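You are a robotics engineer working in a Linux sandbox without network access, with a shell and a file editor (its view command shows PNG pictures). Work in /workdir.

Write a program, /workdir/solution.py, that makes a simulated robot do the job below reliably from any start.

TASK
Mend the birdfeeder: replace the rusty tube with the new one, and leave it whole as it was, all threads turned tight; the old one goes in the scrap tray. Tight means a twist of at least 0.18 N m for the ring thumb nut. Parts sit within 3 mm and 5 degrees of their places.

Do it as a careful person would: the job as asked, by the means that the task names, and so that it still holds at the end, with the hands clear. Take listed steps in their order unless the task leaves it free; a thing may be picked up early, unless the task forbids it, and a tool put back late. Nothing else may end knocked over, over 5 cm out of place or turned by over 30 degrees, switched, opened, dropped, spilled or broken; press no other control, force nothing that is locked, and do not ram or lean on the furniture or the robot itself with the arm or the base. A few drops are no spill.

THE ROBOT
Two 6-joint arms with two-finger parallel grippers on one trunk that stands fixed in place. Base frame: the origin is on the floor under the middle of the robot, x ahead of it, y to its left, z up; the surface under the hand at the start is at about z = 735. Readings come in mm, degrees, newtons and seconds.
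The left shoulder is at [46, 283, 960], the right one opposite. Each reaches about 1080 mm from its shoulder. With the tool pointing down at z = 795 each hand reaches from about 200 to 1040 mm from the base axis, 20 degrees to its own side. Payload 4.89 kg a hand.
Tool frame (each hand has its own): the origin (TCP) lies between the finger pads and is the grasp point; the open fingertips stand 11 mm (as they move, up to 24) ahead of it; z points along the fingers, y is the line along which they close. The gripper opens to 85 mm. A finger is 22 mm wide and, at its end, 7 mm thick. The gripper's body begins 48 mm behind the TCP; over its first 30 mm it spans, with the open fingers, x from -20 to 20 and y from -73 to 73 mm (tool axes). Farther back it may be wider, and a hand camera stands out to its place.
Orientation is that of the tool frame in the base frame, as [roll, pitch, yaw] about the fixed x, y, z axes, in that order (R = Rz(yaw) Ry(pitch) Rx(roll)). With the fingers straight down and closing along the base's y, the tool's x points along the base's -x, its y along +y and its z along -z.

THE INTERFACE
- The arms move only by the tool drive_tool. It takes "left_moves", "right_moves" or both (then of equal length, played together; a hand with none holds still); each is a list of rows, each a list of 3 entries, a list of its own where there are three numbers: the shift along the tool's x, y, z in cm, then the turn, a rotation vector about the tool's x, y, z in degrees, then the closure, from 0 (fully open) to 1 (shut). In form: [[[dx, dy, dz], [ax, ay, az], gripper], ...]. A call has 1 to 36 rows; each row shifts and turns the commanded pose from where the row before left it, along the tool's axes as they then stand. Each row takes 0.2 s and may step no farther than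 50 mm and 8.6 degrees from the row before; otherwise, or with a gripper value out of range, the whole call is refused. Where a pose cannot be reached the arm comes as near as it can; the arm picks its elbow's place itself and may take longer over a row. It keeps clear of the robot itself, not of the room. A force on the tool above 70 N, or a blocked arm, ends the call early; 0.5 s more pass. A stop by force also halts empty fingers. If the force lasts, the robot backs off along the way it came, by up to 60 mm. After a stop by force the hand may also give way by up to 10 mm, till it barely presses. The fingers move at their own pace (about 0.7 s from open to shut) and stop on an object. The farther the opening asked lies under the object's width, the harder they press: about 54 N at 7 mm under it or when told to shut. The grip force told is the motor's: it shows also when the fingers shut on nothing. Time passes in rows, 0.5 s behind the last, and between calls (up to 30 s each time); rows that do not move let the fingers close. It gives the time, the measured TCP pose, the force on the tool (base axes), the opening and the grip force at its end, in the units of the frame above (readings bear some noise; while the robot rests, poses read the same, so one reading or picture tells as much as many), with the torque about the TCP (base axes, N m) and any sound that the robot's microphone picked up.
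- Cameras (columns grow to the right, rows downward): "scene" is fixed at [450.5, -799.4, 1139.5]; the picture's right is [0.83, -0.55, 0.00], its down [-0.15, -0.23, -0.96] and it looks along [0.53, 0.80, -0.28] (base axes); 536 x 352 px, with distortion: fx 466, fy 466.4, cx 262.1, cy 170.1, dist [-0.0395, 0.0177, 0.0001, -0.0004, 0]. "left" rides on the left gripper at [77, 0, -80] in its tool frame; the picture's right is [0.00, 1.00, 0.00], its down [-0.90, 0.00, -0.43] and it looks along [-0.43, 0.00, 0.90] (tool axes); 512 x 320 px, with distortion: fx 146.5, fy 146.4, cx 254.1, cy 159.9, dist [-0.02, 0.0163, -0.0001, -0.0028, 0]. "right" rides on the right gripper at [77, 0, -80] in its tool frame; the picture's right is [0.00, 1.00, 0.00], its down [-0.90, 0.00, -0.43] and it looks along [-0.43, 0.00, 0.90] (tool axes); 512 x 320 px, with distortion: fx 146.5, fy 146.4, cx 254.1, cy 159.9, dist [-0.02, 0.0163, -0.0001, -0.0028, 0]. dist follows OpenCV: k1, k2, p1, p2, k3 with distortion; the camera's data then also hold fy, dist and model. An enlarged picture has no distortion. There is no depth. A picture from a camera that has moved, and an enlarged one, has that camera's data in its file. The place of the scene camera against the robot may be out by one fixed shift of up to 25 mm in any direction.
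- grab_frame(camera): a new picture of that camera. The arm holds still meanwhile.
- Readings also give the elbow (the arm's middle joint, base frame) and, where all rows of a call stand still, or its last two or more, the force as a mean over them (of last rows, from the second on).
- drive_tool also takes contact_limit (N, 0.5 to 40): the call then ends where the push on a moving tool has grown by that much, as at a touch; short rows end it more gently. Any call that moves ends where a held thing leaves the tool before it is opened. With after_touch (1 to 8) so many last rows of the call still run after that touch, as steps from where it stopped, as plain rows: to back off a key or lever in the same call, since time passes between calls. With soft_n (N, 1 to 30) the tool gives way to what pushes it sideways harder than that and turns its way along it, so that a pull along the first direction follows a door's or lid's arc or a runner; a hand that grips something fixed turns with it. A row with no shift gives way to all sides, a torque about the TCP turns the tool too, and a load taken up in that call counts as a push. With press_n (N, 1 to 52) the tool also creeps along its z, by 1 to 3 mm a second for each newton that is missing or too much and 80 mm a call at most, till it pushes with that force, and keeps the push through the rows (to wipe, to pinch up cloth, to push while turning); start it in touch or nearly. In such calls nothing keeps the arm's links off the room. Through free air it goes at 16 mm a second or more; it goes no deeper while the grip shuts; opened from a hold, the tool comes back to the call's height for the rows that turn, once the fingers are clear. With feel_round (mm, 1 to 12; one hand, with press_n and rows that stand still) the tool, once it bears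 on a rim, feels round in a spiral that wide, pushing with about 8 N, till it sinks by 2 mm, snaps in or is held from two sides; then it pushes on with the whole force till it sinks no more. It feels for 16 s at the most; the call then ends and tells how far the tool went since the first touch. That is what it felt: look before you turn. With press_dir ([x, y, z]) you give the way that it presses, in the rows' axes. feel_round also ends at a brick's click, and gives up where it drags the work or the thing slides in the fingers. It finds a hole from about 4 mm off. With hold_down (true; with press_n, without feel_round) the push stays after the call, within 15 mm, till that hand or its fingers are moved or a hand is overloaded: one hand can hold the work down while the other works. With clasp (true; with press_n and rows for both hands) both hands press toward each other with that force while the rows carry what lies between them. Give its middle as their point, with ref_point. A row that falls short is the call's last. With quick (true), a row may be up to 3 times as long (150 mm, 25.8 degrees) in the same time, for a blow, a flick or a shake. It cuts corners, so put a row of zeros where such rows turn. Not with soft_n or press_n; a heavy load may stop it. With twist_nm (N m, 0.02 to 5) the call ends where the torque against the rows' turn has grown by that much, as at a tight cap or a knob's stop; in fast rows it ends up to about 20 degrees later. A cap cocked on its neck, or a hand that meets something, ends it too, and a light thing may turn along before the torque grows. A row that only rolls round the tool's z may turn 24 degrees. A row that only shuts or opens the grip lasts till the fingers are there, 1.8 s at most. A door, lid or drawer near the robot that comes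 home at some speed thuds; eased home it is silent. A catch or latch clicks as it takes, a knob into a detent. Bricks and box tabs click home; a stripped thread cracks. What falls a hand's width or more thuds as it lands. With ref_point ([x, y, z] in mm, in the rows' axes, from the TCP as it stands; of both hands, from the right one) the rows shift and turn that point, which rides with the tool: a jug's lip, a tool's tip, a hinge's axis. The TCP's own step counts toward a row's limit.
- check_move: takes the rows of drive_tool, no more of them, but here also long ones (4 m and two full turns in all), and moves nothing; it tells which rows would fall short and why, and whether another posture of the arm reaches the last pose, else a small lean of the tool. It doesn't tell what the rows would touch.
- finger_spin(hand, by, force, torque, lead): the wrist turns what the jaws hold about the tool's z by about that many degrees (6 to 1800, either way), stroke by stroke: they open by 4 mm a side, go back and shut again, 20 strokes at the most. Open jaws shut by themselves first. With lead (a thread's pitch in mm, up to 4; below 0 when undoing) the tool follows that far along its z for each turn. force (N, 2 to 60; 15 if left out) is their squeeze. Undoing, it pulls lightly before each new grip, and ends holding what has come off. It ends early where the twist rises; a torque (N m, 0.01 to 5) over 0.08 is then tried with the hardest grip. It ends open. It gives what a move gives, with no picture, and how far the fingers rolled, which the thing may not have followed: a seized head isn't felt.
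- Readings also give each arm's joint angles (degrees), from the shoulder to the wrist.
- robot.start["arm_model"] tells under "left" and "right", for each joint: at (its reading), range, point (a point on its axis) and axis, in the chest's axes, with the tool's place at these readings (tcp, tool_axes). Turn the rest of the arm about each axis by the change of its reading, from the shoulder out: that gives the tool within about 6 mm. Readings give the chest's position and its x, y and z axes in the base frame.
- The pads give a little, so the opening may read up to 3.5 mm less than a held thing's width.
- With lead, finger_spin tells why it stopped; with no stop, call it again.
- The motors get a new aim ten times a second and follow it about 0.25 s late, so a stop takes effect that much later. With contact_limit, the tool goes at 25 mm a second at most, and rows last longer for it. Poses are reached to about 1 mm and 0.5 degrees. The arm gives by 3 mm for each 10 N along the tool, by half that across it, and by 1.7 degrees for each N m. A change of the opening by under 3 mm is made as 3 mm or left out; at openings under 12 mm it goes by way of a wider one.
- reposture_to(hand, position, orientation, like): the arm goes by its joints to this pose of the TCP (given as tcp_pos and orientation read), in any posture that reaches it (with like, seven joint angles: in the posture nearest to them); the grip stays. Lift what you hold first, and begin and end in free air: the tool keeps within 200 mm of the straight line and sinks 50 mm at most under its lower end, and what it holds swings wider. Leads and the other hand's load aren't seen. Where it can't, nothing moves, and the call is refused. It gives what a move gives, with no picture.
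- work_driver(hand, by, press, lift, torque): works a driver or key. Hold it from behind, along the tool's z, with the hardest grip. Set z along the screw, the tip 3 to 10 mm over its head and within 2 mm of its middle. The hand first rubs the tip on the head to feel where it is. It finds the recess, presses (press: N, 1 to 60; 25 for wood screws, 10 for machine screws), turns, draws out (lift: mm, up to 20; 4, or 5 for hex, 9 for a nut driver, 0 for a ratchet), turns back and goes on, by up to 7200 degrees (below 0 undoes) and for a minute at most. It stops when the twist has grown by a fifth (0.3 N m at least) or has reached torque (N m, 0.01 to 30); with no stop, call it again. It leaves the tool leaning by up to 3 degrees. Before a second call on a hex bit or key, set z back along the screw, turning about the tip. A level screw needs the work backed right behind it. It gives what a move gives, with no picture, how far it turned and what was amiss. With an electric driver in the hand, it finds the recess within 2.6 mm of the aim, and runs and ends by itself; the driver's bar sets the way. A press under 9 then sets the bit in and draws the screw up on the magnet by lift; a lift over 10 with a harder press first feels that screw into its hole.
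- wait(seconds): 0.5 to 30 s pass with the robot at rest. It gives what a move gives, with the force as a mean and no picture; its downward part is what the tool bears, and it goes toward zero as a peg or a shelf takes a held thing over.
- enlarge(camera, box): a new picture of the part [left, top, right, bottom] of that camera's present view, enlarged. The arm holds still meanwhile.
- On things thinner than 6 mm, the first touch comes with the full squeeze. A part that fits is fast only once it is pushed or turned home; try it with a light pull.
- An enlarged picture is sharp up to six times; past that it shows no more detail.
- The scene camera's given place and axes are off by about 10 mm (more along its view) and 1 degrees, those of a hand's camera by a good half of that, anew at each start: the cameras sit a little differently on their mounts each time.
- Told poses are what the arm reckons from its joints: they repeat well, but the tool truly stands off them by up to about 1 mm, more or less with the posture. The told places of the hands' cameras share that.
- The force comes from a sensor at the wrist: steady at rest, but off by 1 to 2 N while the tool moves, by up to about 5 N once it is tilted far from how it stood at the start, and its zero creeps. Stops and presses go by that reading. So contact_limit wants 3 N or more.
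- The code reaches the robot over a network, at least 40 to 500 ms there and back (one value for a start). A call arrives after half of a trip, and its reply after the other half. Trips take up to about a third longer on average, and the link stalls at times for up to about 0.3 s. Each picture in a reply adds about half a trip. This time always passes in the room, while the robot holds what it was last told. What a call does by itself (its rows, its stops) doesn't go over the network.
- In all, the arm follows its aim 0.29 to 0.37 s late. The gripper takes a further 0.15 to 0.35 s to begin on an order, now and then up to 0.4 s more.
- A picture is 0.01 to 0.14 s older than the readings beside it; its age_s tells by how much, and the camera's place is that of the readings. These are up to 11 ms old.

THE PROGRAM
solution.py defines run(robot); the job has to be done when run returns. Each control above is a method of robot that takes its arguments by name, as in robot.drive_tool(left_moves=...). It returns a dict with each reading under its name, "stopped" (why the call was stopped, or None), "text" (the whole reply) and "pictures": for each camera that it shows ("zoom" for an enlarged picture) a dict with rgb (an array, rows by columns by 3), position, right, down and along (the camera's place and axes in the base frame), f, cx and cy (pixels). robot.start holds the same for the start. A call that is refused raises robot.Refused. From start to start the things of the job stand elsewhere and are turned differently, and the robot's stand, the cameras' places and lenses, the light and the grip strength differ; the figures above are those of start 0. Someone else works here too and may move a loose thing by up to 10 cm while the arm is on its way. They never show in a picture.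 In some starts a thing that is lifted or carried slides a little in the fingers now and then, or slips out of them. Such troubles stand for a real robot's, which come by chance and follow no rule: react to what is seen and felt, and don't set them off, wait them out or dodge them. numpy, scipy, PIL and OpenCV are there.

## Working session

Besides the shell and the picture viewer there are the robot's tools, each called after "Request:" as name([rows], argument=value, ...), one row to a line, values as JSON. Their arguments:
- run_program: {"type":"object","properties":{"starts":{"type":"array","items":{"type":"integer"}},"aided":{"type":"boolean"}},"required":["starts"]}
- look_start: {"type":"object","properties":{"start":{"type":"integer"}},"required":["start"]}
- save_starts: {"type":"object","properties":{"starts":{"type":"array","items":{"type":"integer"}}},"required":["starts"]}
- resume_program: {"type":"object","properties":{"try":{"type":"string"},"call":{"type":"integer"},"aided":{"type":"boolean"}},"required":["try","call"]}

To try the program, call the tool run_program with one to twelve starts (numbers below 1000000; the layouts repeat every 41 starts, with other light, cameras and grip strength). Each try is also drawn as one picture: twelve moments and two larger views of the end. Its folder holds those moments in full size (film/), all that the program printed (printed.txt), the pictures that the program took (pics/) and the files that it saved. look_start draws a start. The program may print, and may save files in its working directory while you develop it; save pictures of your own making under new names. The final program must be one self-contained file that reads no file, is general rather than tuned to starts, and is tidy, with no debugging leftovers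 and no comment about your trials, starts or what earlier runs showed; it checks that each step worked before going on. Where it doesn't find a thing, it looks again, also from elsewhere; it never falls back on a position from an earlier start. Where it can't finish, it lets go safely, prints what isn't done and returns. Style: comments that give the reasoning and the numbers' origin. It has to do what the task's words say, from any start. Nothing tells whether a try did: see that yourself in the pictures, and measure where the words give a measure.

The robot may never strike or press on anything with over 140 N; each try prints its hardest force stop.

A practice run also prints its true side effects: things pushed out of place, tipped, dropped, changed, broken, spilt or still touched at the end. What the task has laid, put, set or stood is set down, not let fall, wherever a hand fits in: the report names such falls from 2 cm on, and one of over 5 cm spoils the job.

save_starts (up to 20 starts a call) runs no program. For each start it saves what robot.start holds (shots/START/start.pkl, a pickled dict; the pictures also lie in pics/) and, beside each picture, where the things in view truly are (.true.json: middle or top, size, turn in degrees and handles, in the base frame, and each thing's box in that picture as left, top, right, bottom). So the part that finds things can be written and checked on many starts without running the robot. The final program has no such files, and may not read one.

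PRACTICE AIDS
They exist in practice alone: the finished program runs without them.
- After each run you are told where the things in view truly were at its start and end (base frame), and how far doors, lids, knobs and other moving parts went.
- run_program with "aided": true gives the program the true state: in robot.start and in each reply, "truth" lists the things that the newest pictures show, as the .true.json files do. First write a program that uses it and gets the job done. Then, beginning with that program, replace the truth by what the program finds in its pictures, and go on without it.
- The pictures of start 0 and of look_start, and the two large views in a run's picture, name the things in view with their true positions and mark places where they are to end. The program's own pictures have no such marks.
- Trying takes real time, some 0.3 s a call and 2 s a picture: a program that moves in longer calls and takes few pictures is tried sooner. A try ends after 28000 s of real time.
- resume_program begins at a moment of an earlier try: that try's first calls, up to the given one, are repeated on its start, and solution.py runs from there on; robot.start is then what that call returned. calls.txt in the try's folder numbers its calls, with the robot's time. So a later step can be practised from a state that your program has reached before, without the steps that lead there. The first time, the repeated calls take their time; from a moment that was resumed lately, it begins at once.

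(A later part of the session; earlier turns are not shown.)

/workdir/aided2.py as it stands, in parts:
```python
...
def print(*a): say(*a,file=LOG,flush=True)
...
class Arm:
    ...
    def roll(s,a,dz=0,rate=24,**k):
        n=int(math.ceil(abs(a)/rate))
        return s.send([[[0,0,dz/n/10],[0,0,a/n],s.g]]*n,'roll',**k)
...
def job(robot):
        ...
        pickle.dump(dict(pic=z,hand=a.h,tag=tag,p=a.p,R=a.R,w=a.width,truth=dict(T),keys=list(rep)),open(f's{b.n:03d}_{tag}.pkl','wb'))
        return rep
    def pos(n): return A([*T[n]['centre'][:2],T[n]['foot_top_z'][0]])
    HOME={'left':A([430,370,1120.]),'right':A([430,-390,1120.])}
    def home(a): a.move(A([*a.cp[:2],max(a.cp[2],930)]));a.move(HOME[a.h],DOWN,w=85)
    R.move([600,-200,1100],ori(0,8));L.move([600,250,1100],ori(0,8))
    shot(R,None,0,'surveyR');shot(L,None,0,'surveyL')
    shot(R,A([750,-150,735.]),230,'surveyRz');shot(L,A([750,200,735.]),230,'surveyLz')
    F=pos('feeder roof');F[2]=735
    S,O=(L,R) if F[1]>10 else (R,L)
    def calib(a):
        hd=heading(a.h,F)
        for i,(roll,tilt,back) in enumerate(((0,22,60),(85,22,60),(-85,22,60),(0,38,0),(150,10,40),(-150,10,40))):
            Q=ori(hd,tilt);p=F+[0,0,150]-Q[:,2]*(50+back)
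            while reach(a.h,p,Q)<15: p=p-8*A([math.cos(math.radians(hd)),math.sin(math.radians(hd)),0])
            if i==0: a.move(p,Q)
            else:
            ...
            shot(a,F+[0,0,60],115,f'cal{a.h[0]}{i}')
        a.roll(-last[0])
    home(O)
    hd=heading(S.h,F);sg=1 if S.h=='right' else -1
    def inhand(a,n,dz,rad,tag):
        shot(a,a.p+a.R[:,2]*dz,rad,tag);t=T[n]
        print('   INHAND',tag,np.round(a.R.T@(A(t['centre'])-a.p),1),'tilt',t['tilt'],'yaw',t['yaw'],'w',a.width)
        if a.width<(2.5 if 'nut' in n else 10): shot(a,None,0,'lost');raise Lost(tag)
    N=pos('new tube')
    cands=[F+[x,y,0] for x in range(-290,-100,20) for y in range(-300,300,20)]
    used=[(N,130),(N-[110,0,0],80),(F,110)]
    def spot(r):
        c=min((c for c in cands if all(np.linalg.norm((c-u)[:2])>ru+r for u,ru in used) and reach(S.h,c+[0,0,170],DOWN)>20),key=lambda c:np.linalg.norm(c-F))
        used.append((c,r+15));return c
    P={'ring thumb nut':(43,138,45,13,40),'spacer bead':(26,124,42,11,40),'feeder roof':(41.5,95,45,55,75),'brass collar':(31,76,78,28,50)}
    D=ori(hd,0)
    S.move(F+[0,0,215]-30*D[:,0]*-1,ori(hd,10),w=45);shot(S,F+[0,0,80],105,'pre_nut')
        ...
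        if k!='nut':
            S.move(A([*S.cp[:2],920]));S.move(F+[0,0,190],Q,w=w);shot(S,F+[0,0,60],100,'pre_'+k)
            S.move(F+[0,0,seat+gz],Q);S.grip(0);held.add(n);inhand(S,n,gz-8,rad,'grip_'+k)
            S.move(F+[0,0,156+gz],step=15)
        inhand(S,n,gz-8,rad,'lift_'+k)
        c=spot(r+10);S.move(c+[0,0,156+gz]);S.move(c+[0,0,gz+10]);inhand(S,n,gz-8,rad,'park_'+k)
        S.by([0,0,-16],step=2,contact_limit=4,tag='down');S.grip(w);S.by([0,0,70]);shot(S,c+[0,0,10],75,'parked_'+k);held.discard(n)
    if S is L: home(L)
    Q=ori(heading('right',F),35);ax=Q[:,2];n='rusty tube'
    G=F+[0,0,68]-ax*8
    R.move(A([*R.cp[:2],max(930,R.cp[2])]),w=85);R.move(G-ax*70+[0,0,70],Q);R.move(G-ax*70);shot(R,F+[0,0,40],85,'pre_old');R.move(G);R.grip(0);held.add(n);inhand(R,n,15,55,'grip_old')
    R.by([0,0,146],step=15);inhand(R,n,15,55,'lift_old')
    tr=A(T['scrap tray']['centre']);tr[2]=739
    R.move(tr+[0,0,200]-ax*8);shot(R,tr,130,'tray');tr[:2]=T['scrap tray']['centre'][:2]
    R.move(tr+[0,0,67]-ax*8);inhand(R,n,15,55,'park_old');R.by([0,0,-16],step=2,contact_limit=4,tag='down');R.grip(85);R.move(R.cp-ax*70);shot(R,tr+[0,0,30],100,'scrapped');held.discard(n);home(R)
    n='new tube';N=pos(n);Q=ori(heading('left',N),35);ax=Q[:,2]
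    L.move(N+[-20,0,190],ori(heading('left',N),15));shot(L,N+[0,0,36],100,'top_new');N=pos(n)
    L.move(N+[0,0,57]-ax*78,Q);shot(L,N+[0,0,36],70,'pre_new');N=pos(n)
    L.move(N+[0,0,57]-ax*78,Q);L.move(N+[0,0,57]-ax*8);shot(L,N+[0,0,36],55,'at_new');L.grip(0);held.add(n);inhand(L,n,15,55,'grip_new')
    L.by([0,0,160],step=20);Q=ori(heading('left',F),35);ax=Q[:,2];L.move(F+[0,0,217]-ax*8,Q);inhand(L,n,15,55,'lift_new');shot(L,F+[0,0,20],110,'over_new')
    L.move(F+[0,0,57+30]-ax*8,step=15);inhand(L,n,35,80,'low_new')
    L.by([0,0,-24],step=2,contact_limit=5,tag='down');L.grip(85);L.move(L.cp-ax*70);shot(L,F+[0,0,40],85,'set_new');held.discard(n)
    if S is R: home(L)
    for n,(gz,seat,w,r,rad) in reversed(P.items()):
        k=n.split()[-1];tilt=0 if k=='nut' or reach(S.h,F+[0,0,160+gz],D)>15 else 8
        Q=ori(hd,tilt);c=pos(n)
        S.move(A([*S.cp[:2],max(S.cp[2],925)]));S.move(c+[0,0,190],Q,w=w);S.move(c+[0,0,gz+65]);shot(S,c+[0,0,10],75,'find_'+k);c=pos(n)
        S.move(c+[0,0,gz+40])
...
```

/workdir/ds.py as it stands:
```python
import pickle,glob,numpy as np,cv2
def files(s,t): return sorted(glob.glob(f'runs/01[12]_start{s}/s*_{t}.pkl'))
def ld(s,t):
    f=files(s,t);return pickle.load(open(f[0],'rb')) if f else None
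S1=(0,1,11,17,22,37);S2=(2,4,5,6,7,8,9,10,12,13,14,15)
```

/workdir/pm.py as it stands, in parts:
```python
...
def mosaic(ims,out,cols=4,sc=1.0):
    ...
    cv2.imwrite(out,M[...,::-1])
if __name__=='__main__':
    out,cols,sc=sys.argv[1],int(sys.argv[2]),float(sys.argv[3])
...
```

View /workdir/v/a.png

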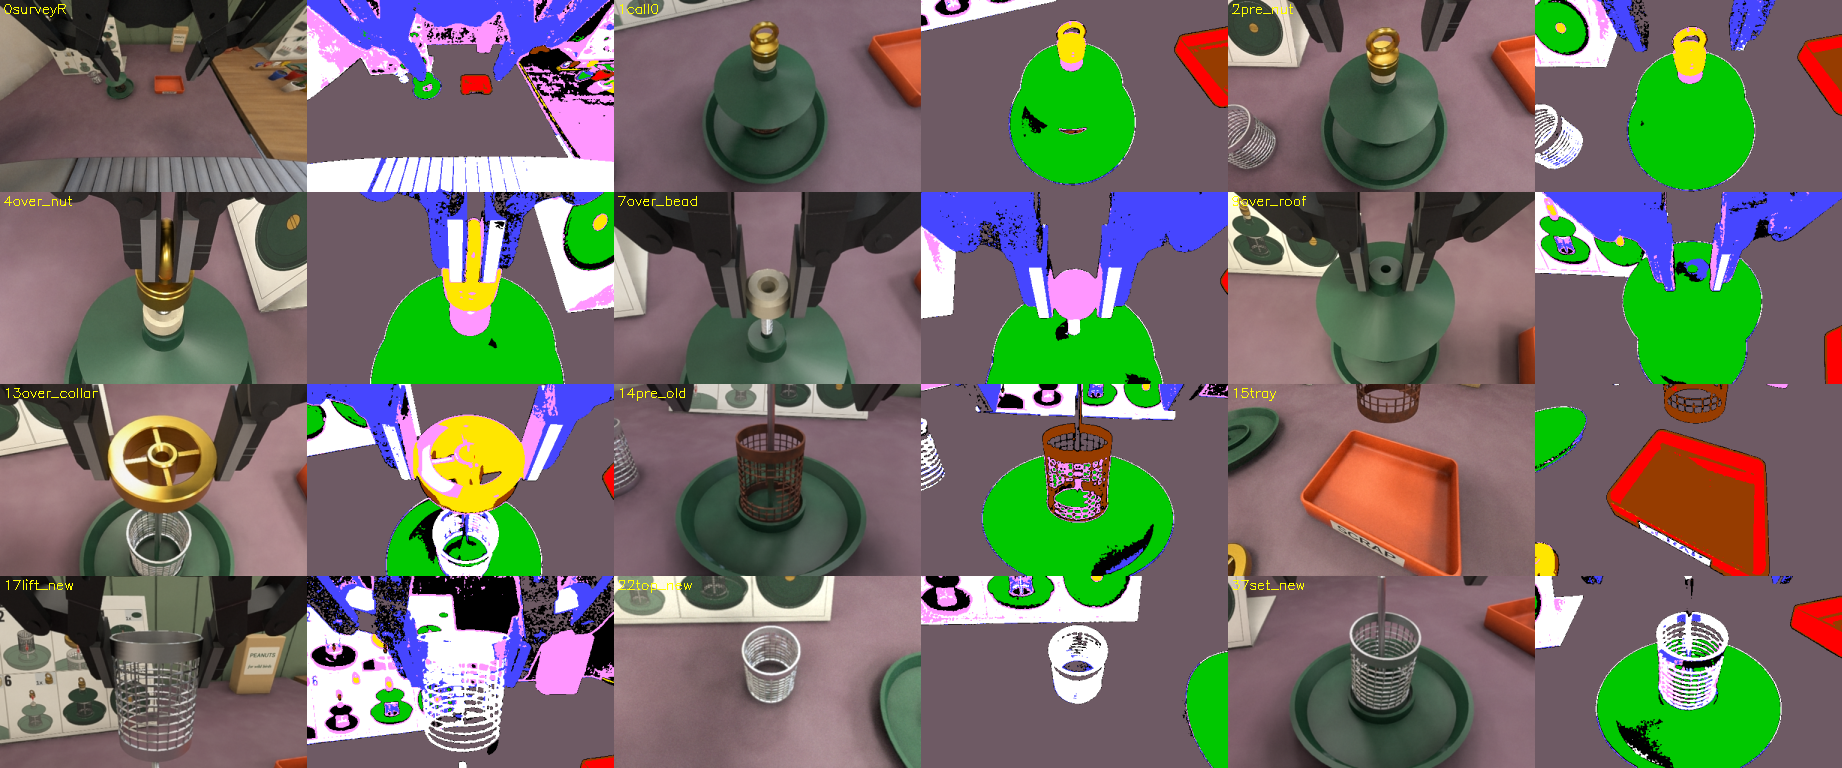

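```bash
cd /workdir; cat > vis0.py <<'E'
import numpy as np, cv2, math
from scipy.spatial.transform import Rotation
from scipy.optimize import least_squares
TABLE=735.
def turn(v): return Rotation.from_rotvec(v,degrees=True).as_matrix()
def unit(v): return v/np.linalg.norm(v,axis=-1,keepdims=True)
def chroma(rgb):
    x=rgb+4.
    return np.log(x[...,0]/x[...,1]),np.log(x[...,2]/x[...,1]),x.mean(-1)
def table_colour(rgb):
    u,v,b=chroma(rgb.astype(np.float32))
    m=(u>0.1)&(u<0.45)&(v>-0.1)&(v<0.25)&(b>50)
    return np.median(u[m]),np.median(v[m]),np.median(b[m])
class View:
    def __init__(s,pic,tint,fix=np.zeros(6)):
        s.rgb=pic['rgb'].astype(np.float32);s.told=(np.array(pic['position'],float),np.stack([pic['right'],pic['down'],pic['along']],1))
        s.f=np.array([pic['f'],pic.get('fy',pic['f'])]);s.c=np.array([pic['cx'],pic['cy']]);s.dist=pic.get('dist');s.mount(fix)
        u,v,b=chroma(cv2.GaussianBlur(s.rgb,(0,0),0.8));u=u-tint[0];v=v-tint[1];b=b/tint[2]
        m=s.masks={}
        m['table']=(abs(u)<0.08)&(abs(v)<0.1)
        m['green']=(u<-0.33)&(v>-0.55)
        m['gold']=(u>-0.4)&(u<0.5)&((v<-0.55)|((v<-0.3)&(b>1.6)))
        m['cream']=(u>-0.3)&(u<0.05)&(v<-0.15)&(v>-0.55)
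        m['red']=(u>0.15)&(v>-0.8)&(v<-0.08)
        m['grey']=(u<-0.1)&(u>-0.36)&(v>-0.16)
        s.b=b
    def mount(s,fix):
        p,Q=s.told;s.origin=p+Q@fix[:3];s.axes=Q@turn(fix[3:])
    def project(s,P):
        q=(P-s.origin)@s.axes;x=q[...,:2]/np.maximum(q[...,2:],1e-3)
        if s.dist is not None:
            k1,k2,p1,p2,k3=s.dist;r2=np.minimum((x*x).sum(-1),9);a,b=x[...,0],x[...,1];g=1+r2*(k1+r2*(k2+r2*k3))
            x=np.stack([a*g+2*p1*a*b+p2*(r2+2*a*a),b*g+p1*(r2+2*b*b)+2*p2*a*b],-1)
        return x*s.f+s.c
    def sample(s,im,uv):
        uv=uv.astype(np.float32)
        return cv2.remap(im.astype(np.float32),uv[...,0],uv[...,1],cv2.INTER_LINEAR,borderMode=cv2.BORDER_CONSTANT)
ANG=np.linspace(0,2*np.pi,96,endpoint=False)
def lathe(circles): return np.concatenate([np.stack([r*np.cos(ANG),r*np.sin(ANG),np.full(len(ANG),h)],1) for r,h in circles])
def outline(view,P,n=90):
    uv=view.project(P);k=cv2.convexHull(uv.astype(np.float32),returnPoints=False)[:,0];k2=np.roll(k,-1)
    d=uv[k2]-uv[k];l=np.linalg.norm(d,axis=1)+1e-9;e=np.cumsum(l);t=(np.arange(n)+.5)*e[-1]/n;i=np.searchsorted(e,t);w=(1-(e[i]-t)/l[i])
    nrm=np.stack([d[i,1],-d[i,0]],1)/l[i,None]
    if ((uv[k[i]]-uv.mean(0))*nrm).sum()<0: nrm=-nrm
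    return k[i],k2[i],w[:,None],nrm
def edges(view,uv,nrm,own,back,L):
    t=np.arange(-L-6,L+6.01,0.5);g=uv[:,None]+t[None,:,None]*nrm[:,None]
    a=view.sample(own,g);b=view.sample(back,g);c=view.sample(view.rgb,g)
    def run(x,i,j): return sum(x[:,12+k:len(t)-12+k] for k in range(i,j+1))/(j-i+1)
    sc=np.minimum(run(a,-8,-3),run(b,3,8));tt=t[12:-12]
    i=np.argmax(sc-0.2*abs(tt)/L+0.15*(run(a,-3,0)+run(b,0,3)-1),1);r=np.arange(len(uv));ok=sc[r,i]>0.7
    w=c[r[:,None],i[:,None]+12+np.arange(-8,9)];gr=((w[:,3:]-w[:,:-3])**2).sum(-1)
    j=np.argmax(gr[:,1:-1],1)+1;g0,g1,g2=gr[r,j-1],gr[r,j],gr[r,j+1]
    off=tt[i]+0.5*(j+1.5-8+np.clip(0.5*(g0-g2)/np.minimum(g0-2*g1+g2,-1e-6),-.5,.5))
    return uv+off[:,None]*nrm,ok
E
cat > ba.py <<'E'
from ds import *;from vis0 import *
np.set_printoptions(precision=2,suppress=True,linewidth=150)
def tint(s,h): return table_colour(ld(s,'survey'+h[0].upper())['pic']['rgb'])
def pieces(g): return [lathe([(g[0],g[1])]),lathe([(g[2],g[3])])]
def calib(s,h,free):
    V=[View(ld(s,f'cal{h[0]}{i}')['pic'],tint(s,h)) for i in range(6)];F=np.array([*ld(s,'surveyR')['truth']['feeder roof']['centre'][:2],TABLE])
    x=np.array([0,0,0,0,0,0,0,0,80,22,55,96.]);x0=x.copy();sig=np.array([5,5,5,.6,.6,.6,5,5]+[3 if free else .001]*4)
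    if not free: x[8:]=x0[8:]=GEO
    for L in(25,12,5,3):
        obs=[]
        for v in V:
            v.mount(x[:6])
            for j,X in enumerate(pieces(x[8:])):
                P=X+F+[*x[6:8],0];k,k2,w,n=outline(v,P);q,ok=edges(v,v.project(P[k]*(1-w)+P[k2]*w),n,v.masks['green'],v.masks['table'],L)
                obs.append((v,j,k[ok],k2[ok],w[ok],n[ok],q[ok]))
        def res(x):
            pc=pieces(x[8:]);o=[]
            for v,j,k,k2,w,n,q in obs:
                v.mount(x[:6]);P=pc[j][k]*(1-w)+pc[j][k2]*w+F+[*x[6:8],0];o.append(((v.project(P)-q)*n).sum(1))
            return np.concatenate(o+[(x-x0)/sig*0.9])
        r=least_squares(res,x,loss='soft_l1' if L>5 else 'cauchy',f_scale=1,x_scale=sig);x=r.x
    return x,np.median(abs(r.fun)),len(r.fun)
if __name__=='__main__':
  for s in S1:
    for h in('left','right'): print(s,h[0],*calib(s,h,True))
E
python ba.py
```

```text
0 l [-1.75 -0.68 -1.38 -0.59 -0.26 -0.01  0.56 -0.55 80.94 24.79 54.87 96.58] 0.19367962831126168 606
0 r [-2.45  5.36  1.6   0.16 -0.08  0.01 -0.22 -0.41 81.11 26.42 55.14 98.3 ] 0.14537231754040128 601
1 l [-2.97  3.4  -1.04  0.34 -0.15 -0.02 -0.78 -0.77 81.14 25.05 55.16 96.91] 0.1745489565936737 622
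1 r [-4.11 -1.59 -3.59 -0.27 -0.01 -0.31  0.41  0.32 81.09 24.68 55.   96.57] 0.16306575281055039 623
11 l [ 4.1  -0.95 -0.89 -0.5   0.06 -0.05  0.26 -0.09 81.53 23.66 55.31 96.  ] 0.1644715719061831 619
11 r [-1.47  3.2   0.15  0.26  0.39  0.02 -0.44  0.6  81.02 25.58 54.99 97.4 ] 0.17613125040278396 601
17 l [  2.86  40.7  -70.99   5.43  -0.15   0.06  -1.17   1.02 103.78  -1.8   98.32  26.29] 0.6598309053900927 631
17 r [  2.12   0.39 -10.63   0.42  -0.22   0.06  -0.95   0.09  81.54  23.28  55.36  95.52] 0.12667442799979783 626
22 l [ 2.61 -1.28  0.12  0.42 -0.14  0.17  0.26 -0.96 81.11 24.53 55.04 96.39] 0.2795736126647046 622
22 r [ 1.15  7.34  1.11 -1.12 -0.46  0.29  1.51 -0.74 80.94 24.39 55.02 96.05] 0.14032200303129333 611
37 l [-1.68  2.24 -0.82 -0.06  0.6  -0.28 -0.01 -0.66 81.07 25.24 55.04 97.21] 0.13733571650692133 613
37 r [ -1.81   3.47 -12.74   0.47  -0.3   -0.3    1.17   0.48  81.14  25.74  55.07  97.5 ] 0.1686050279974249 638
```

```bash
cd /workdir; cat >> vis0.py <<'E'
from scipy.optimize import minimize
from scipy.ndimage import binary_fill_holes
def torus(R,r,h):
    a,b=np.meshgrid(ANG[::2],ANG[::8]);rr=R+r*np.cos(b)
    return np.stack([rr*np.cos(a),r*np.sin(b),h+rr*np.sin(a)],-1).reshape(-1,3)
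BACK=('table','green','gold','cream','red')
def evidence(view,colour):
    own=binary_fill_holes(cv2.morphologyEx(view.masks[colour].astype(np.uint8),cv2.MORPH_CLOSE,np.ones((3,3))))
    back=np.any([view.masks[k] for k in BACK if k!=colour],0)&~own
    return own,back
def cover(view,pieces,shrink=2):
    m=np.zeros((view.rgb.shape[0]//shrink,view.rgb.shape[1]//shrink),np.uint8)
    for P in pieces:
        uv=(view.project(P)+.5)/shrink-.5
        cv2.fillConvexPoly(m,cv2.convexHull((np.clip(uv,-2000,2000)*16).astype(np.int32)),1,shift=4)
    return m
def coarse(views,colour,model,step):
    E=[]
    for v in views:
        own,back=evidence(v,colour);E.append(cv2.resize(own.astype(np.float32)-back,None,fx=.5,fy=.5,interpolation=cv2.INTER_AREA))
    def cost(x):
        pc=[P[::3] for P in model(x)];return -sum(cv2.sumElems(e*cover(v,pc))[0] for v,e in zip(views,E))
    n=len(step);x=np.zeros(n)
    for s in(1,.3):
        r=minimize(cost,x,method='Nelder-Mead',options=dict(initial_simplex=np.vstack([x,x+np.diag(step)*s]),xatol=.3,fatol=5,maxfev=60*n));x=r.x
    return x,-r.fun
def gather(v,pieces,own,back,L):
    o=[]
    for j,P in enumerate(pieces):
        k,k2,w,n=outline(v,P);uv=v.project(P[k]*(1-w)+P[k2]*w);q,ok=edges(v,uv,n,own,back,L)
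        for i,Q in enumerate(pieces):
            if i!=j: ok&=v.sample(cover(v,[Q],1),(uv+n)[None])[0]<.5
        o.append((j,k[ok],k2[ok],w[ok],n[ok],q[ok]))
    return o
def misfit(v,pieces,obs): return np.concatenate([((v.project(pieces[j][k]*(1-w)+pieces[j][k2]*w)-q)*n).sum(1) for j,k,k2,w,n,q in obs])
def draw(v,pieces,obs=(),sc=1):
    im=cv2.resize(v.rgb.astype(np.uint8),None,fx=sc,fy=sc)
    for P in pieces: cv2.polylines(im,[cv2.convexHull((((v.project(P)+.5)*sc-.5)*16).astype(np.int32))],True,(0,255,255),1,cv2.LINE_AA,4)
    for o in obs:
        for q in o[5]: cv2.circle(im,tuple((((q+.5)*sc-.5)*16).astype(int).tolist()),16,(255,0,0),-1,cv2.LINE_AA,4)
    return im[::-1,::-1]
E
cat > ba.py <<'E'
from ds import *;from vis0 import *
import time
np.set_printoptions(precision=2,suppress=True,linewidth=150)
def tint(s,h): return table_colour(ld(s,'survey'+h[0].upper())['pic']['rgb'])
PC=[lathe([(81.1,25),(68,0)]),lathe([(55,96.7),(12,110)])]
def calib(s,h,idx=range(6)):
    V=[View(ld(s,f'cal{h[0]}{i}')['pic'],tint(s,h)) for i in idx];F=np.array([*ld(s,'surveyR')['truth']['feeder roof']['centre'][:2],TABLE])
    sig=np.array([5,5,8,.6,.6,.6,15,15]);obs=[];E=[]
    for v in V:
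        x,_=coarse([v],'green',lambda x:[P+F+x for P in PC],[8,8,8]);e=(v.masks['green'],v.masks['table']);E.append(e);obs.append(gather(v,[P+F+x for P in PC],*e,6))
    x=np.zeros(8)
    for L in(4,3,0):
        def res(x):
            for v in V: v.mount(x[:6])
            return np.concatenate([misfit(v,[P+F+[*x[6:],0] for P in PC],o) for v,o in zip(V,obs)]+[x/sig*0.9])
        r=least_squares(res,x,loss='soft_l1' if L>3 else 'cauchy',f_scale=1,x_scale=sig);x=r.x;res(x)
        if L: obs=[gather(v,[P+F+[*x[6:],0] for P in PC],*e,L) for v,e in zip(V,E)]
    return x,np.median(abs(r.fun)),len(r.fun)
if __name__=='__main__':
  C={}
  for s in S1:
    for h in('left','right'):
        t=time.time();r=calib(s,h);C[s,h]=r[0][:6];print(s,h[0],*r,round(time.time()-t,1));print('      ',calib(s,h,[0,1,2])[0]-r[0],calib(s,h,[0,1,2,4])[0]-r[0])
  pickle.dump(C,open('cal.pkl','wb'))
E
python ba.py
```

```text
0 l [-1.74 -0.54 -2.07 -0.6  -0.26 -0.03  0.43 -0.52] 0.19499706657971008 568 0.2
       [ 1.08 -0.3  -0.14 -0.05 -0.22  0.18  0.06  0.29] [ 0.3  -0.5  -0.23 -0.1  -0.04 -0.06 -0.02  0.02]
0 r [-2.4   3.14  2.59 -0.12 -0.09 -0.01  0.26 -0.26] 0.1883613028452778 560 0.2
       [ 0.13  0.91  0.53  0.17 -0.02 -0.04  0.2   0.05] [-0.1  -0.16  0.05 -0.03  0.04 -0.09  0.05 -0.03]
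1 l [-2.95  2.82 -0.8   0.26 -0.15 -0.06 -0.7  -0.82] 0.1646877735736348 580 0.2
       [-0.56 -0.65 -0.28 -0.15  0.11 -0.04  0.03 -0.05] [-1.   -0.98 -0.31 -0.2   0.22 -0.15 -0.04 -0.14]
1 r [-4.08 -1.58 -3.83 -0.29 -0.02 -0.31  0.33  0.28] 0.15919310803339703 576 0.2
       [ 0.48 -0.01 -0.13  0.   -0.12  0.18 -0.15  0.18] [-0.4  -0.28 -0.09 -0.05  0.09 -0.06 -0.02 -0.01]
11 l [ 4.04 -0.63 -0.31 -0.48  0.07 -0.09  0.07 -0.09] 0.16612344934143966 579 0.2
       [ 0.26  0.19  0.09  0.05 -0.06  0.11 -0.03  0.19] [-0.48 -0.09 -0.07 -0.01  0.12 -0.15 -0.08 -0.1 ]
11 r [-1.37  2.2   0.26  0.11  0.37 -0.   -0.29  0.7 ] 0.1812033775760979 560 0.2
       [ 0.9  -0.02 -0.05 -0.01 -0.21  0.26 -0.17  0.29] [-0.51 -0.11 -0.01 -0.02  0.14 -0.16  0.05 -0.05]
17 l [  1.77  -3.98 -14.    -0.12  -0.05  -0.04   0.32   0.43] 0.14558643938500815 603 0.2
       [ 0.22  0.08  0.19  0.04 -0.05  0.07 -0.02  0.09] [ 0.26  0.03  0.17  0.02 -0.07  0.13 -0.    0.15]
17 r [  2.07   1.4  -10.09   0.54  -0.21   0.07  -1.2   -0.05] 0.14888849873246437 587 0.2
       [ 0.1  -0.98 -0.38 -0.18 -0.02 -0.05 -0.03 -0.12] [ 0.13 -1.08 -0.4  -0.21 -0.03 -0.01 -0.02 -0.06]
22 l [ 2.55 -0.94 -0.08  0.45 -0.12  0.13  0.14 -0.99] 0.25512536294603694 586 0.2
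       [ 0.46 -1.37 -0.59 -0.27 -0.08 -0.11 -0.07 -0.22] [ 1.53 -1.26 -0.54 -0.26 -0.35  0.36  0.02  0.26]
22 r [ 1.13  8.13  0.37 -1.03 -0.46  0.3   1.34 -0.82] 0.16720362868693928 550 0.2
       [-0.07 -0.93 -0.47 -0.19  0.01  0.02 -0.06 -0.02] [-0.34 -0.72 -0.36 -0.15  0.08 -0.05  0.02 -0.05]
37 l [-1.76  1.37 -0.72 -0.19  0.61 -0.27  0.09 -0.7 ] 0.13306182419067641 576 0.2
       [ 1.    0.3   0.14  0.06 -0.22  0.19  0.13  0.17] [ 0.14 -0.08 -0.03 -0.02 -0.01 -0.08 -0.01 -0.04]
37 r [ -1.85   2.21 -12.19   0.3   -0.3   -0.29   1.43   0.56] 0.16633026663107064 591 0.2
       [ 0.42 -0.06 -0.06 -0.02 -0.07 -0.03  0.03 -0.02] [ 0.65 -0.28 -0.16 -0.06 -0.14  0.15 -0.04  0.14]
```

```bash
cd /workdir; cat > shp.py <<'E'
from ba import *;from pm import mosaic
C=pickle.load(open('cal.pkl','rb'))
def view(s,t):
    d=ld(s,t);return View(d['pic'],tint(s,d['hand']),C.get((s,d['hand']),np.zeros(6))),d
def tpose(d,n):
    t=d['truth'][n];return np.array([*t['centre'][:2],t['foot_top_z'][0]]),turn([0,0,t['yaw']])
SH={'spacer bead':('cream',['parked_bead','find_bead','pre_bead','set_bead','grip_bead','regrip_bead'],lambda g:[lathe([(g[0]-g[1],0),(g[0],g[1]),(g[0],g[2]-g[1]),(g[0]-g[1],g[2])])],[10.75,1.2,14],[1,1,.3]),
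'ring thumb nut':('gold',['parked_nut','find_nut','at_nut','end_nut','pre_nut'],lambda g:[lathe([(g[0]-g[5],0),(g[0],g[5]),(g[0],g[1])]),torus(g[2],g[3],g[4])],[13,16,11,3,26,.7],[1,2,1,1,1,.5]),
'feeder roof':('green',['parked_roof','find_roof','park_roof'],lambda g:[lathe([(g[0],0),(g[0],g[1]),(12,14)])],[55,1.7],[1,1]),
'brass collar':('gold',['parked_collar','find_collar','pre_collar','set_collar','regrip_collar','grip_collar'],lambda g:[lathe([(g[0],g[1]),(g[0],g[2]-g[3]),(g[0]-g[3],g[2])])],[27.5,7,19,1],[1,2,.3,1])}
if __name__=='__main__':
  ims=[]
  for n,(col,tags,mk,g0,sg) in SH.items():
    g=np.array(g0,float);D=[]
    for s in S1:
        for t in tags:
            v,d=view(s,t);p,R=tpose(d,n);D.append([v,p,R,*evidence(v,col),np.zeros(3),f'{s}{t}'])
    def pl(g,e,x): return [P@(e[2]@turn([0,0,x[2]])).T+e[1]+[x[0],x[1],0] for P in mk(g)]
    for L in(10,5,3):
        O=[gather(e[0],pl(g,e,e[5]),e[3],e[4],L) for e in D]
        for it in range(4):
            for e,o in zip(D,O): e[5]=least_squares(lambda x:np.append(misfit(e[0],pl(g,e,x),o),x/3),e[5],loss='soft_l1').x
            r=least_squares(lambda g:np.concatenate([misfit(e[0],pl(g,e,e[5]),o) for e,o in zip(D,O)]+[(g-g0)/sg*3]),g,loss='soft_l1');g=r.x
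    print(n,g,np.median(abs(r.fun)),np.mean([e[5] for e in D],0),np.std([e[5] for e in D],0))
    for e,o in list(zip(D,O))[len(tags)*3:len(tags)*3+3 if 'roof' in n else len(tags)*3+5]:
        u=[511,319]-e[0].project(e[1]+[0,0,14]);im=cv2.getRectSubPix(np.ascontiguousarray(draw(e[0],pl(g,e,e[5]),o)),(280,280),tuple(u));ims.append((e[6],im))
  mosaic(ims,'v/a.png',6,1)
E
python shp.py
```

```text
spacer bead [11.07  1.95 14.08] 0.12405991765574446 [ 0.05 -0.22 -0.21] [0.43 0.63 2.06]
ring thumb nut [12.6  16.25 10.65  2.61 27.05  0.23] 0.5085430293409475 [-0.26 -0.23 -0.29] [0.35 0.66 0.93]
feeder roof [55.19  1.59] 0.16412964574144864 [ 0.17 -0.14 -0.46] [0.46 0.7  1.49]
brass collar [27.33  6.79 19.13  1.03] 0.5356079995574867 [ 0.82 -0.17 -3.28] [0.7  0.59 8.97]
```

View /workdir/v/a.png

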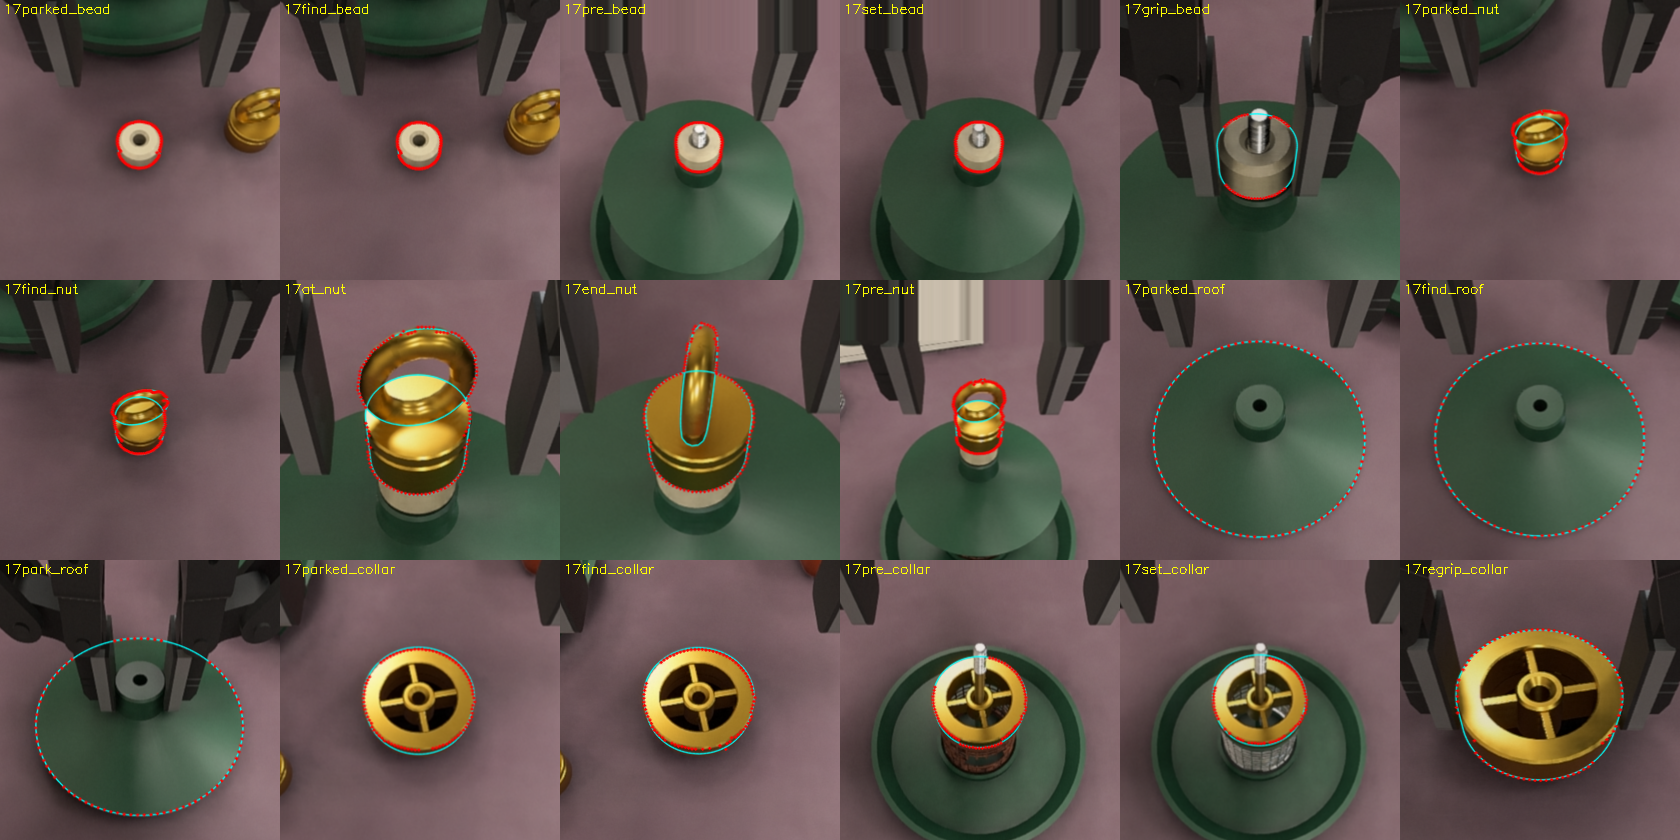

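```bash
cd /workdir; cat > t.py <<'E'
from shp import *
ims=[]
for s,t,n in((17,'at_new','new tube'),(22,'pre_new','new tube'),(0,'grip_old','rusty tube'),(1,'pre_old','rusty tube'),(11,'low_new','new tube'),(1,'over_new','birdfeeder dish')):
    v,d=view(s,t);p,R=tpose(d,n);a0=math.atan2(*(v.origin-p)[1::-1])
    ims.append((f'{s}{t}',cv2.resize(v.rgb.astype(np.uint8)[::-1,::-1][:,106:406],None,fx=1.5,fy=1.5)))
    if 'tube' in n:
        a,h=np.meshgrid(a0+np.radians(np.arange(-90,90,.6)),np.arange(88,-8,-.2));P=p+np.stack([26.3*np.cos(a),26.3*np.sin(a),h],-1)
    else:
        a,h=np.meshgrid(a0+np.radians(np.arange(-180,180,1.2)),np.arange(96,0,-.2));P=p+np.stack([h*np.cos(a),h*np.sin(a),0*h+21],-1)
    im=v.sample(v.rgb,v.project(P)).astype(np.uint8)
    for k in range(0,90,10): y=int(((88 if 'tube' in n else 96)-k)*5);cv2.line(im,(0,y),(12,y),(0,255,255));cv2.putText(im,str(k),(14,y+4),0,.4,(0,255,255))
    ims.append(('',im))
M=np.vstack([np.hstack([i[1] for i in ims[k:k+4]]) for k in(0,4,8)]);cv2.imwrite('v/a.png',M[...,::-1])
E
python t.py
```

```text
(no output)
```

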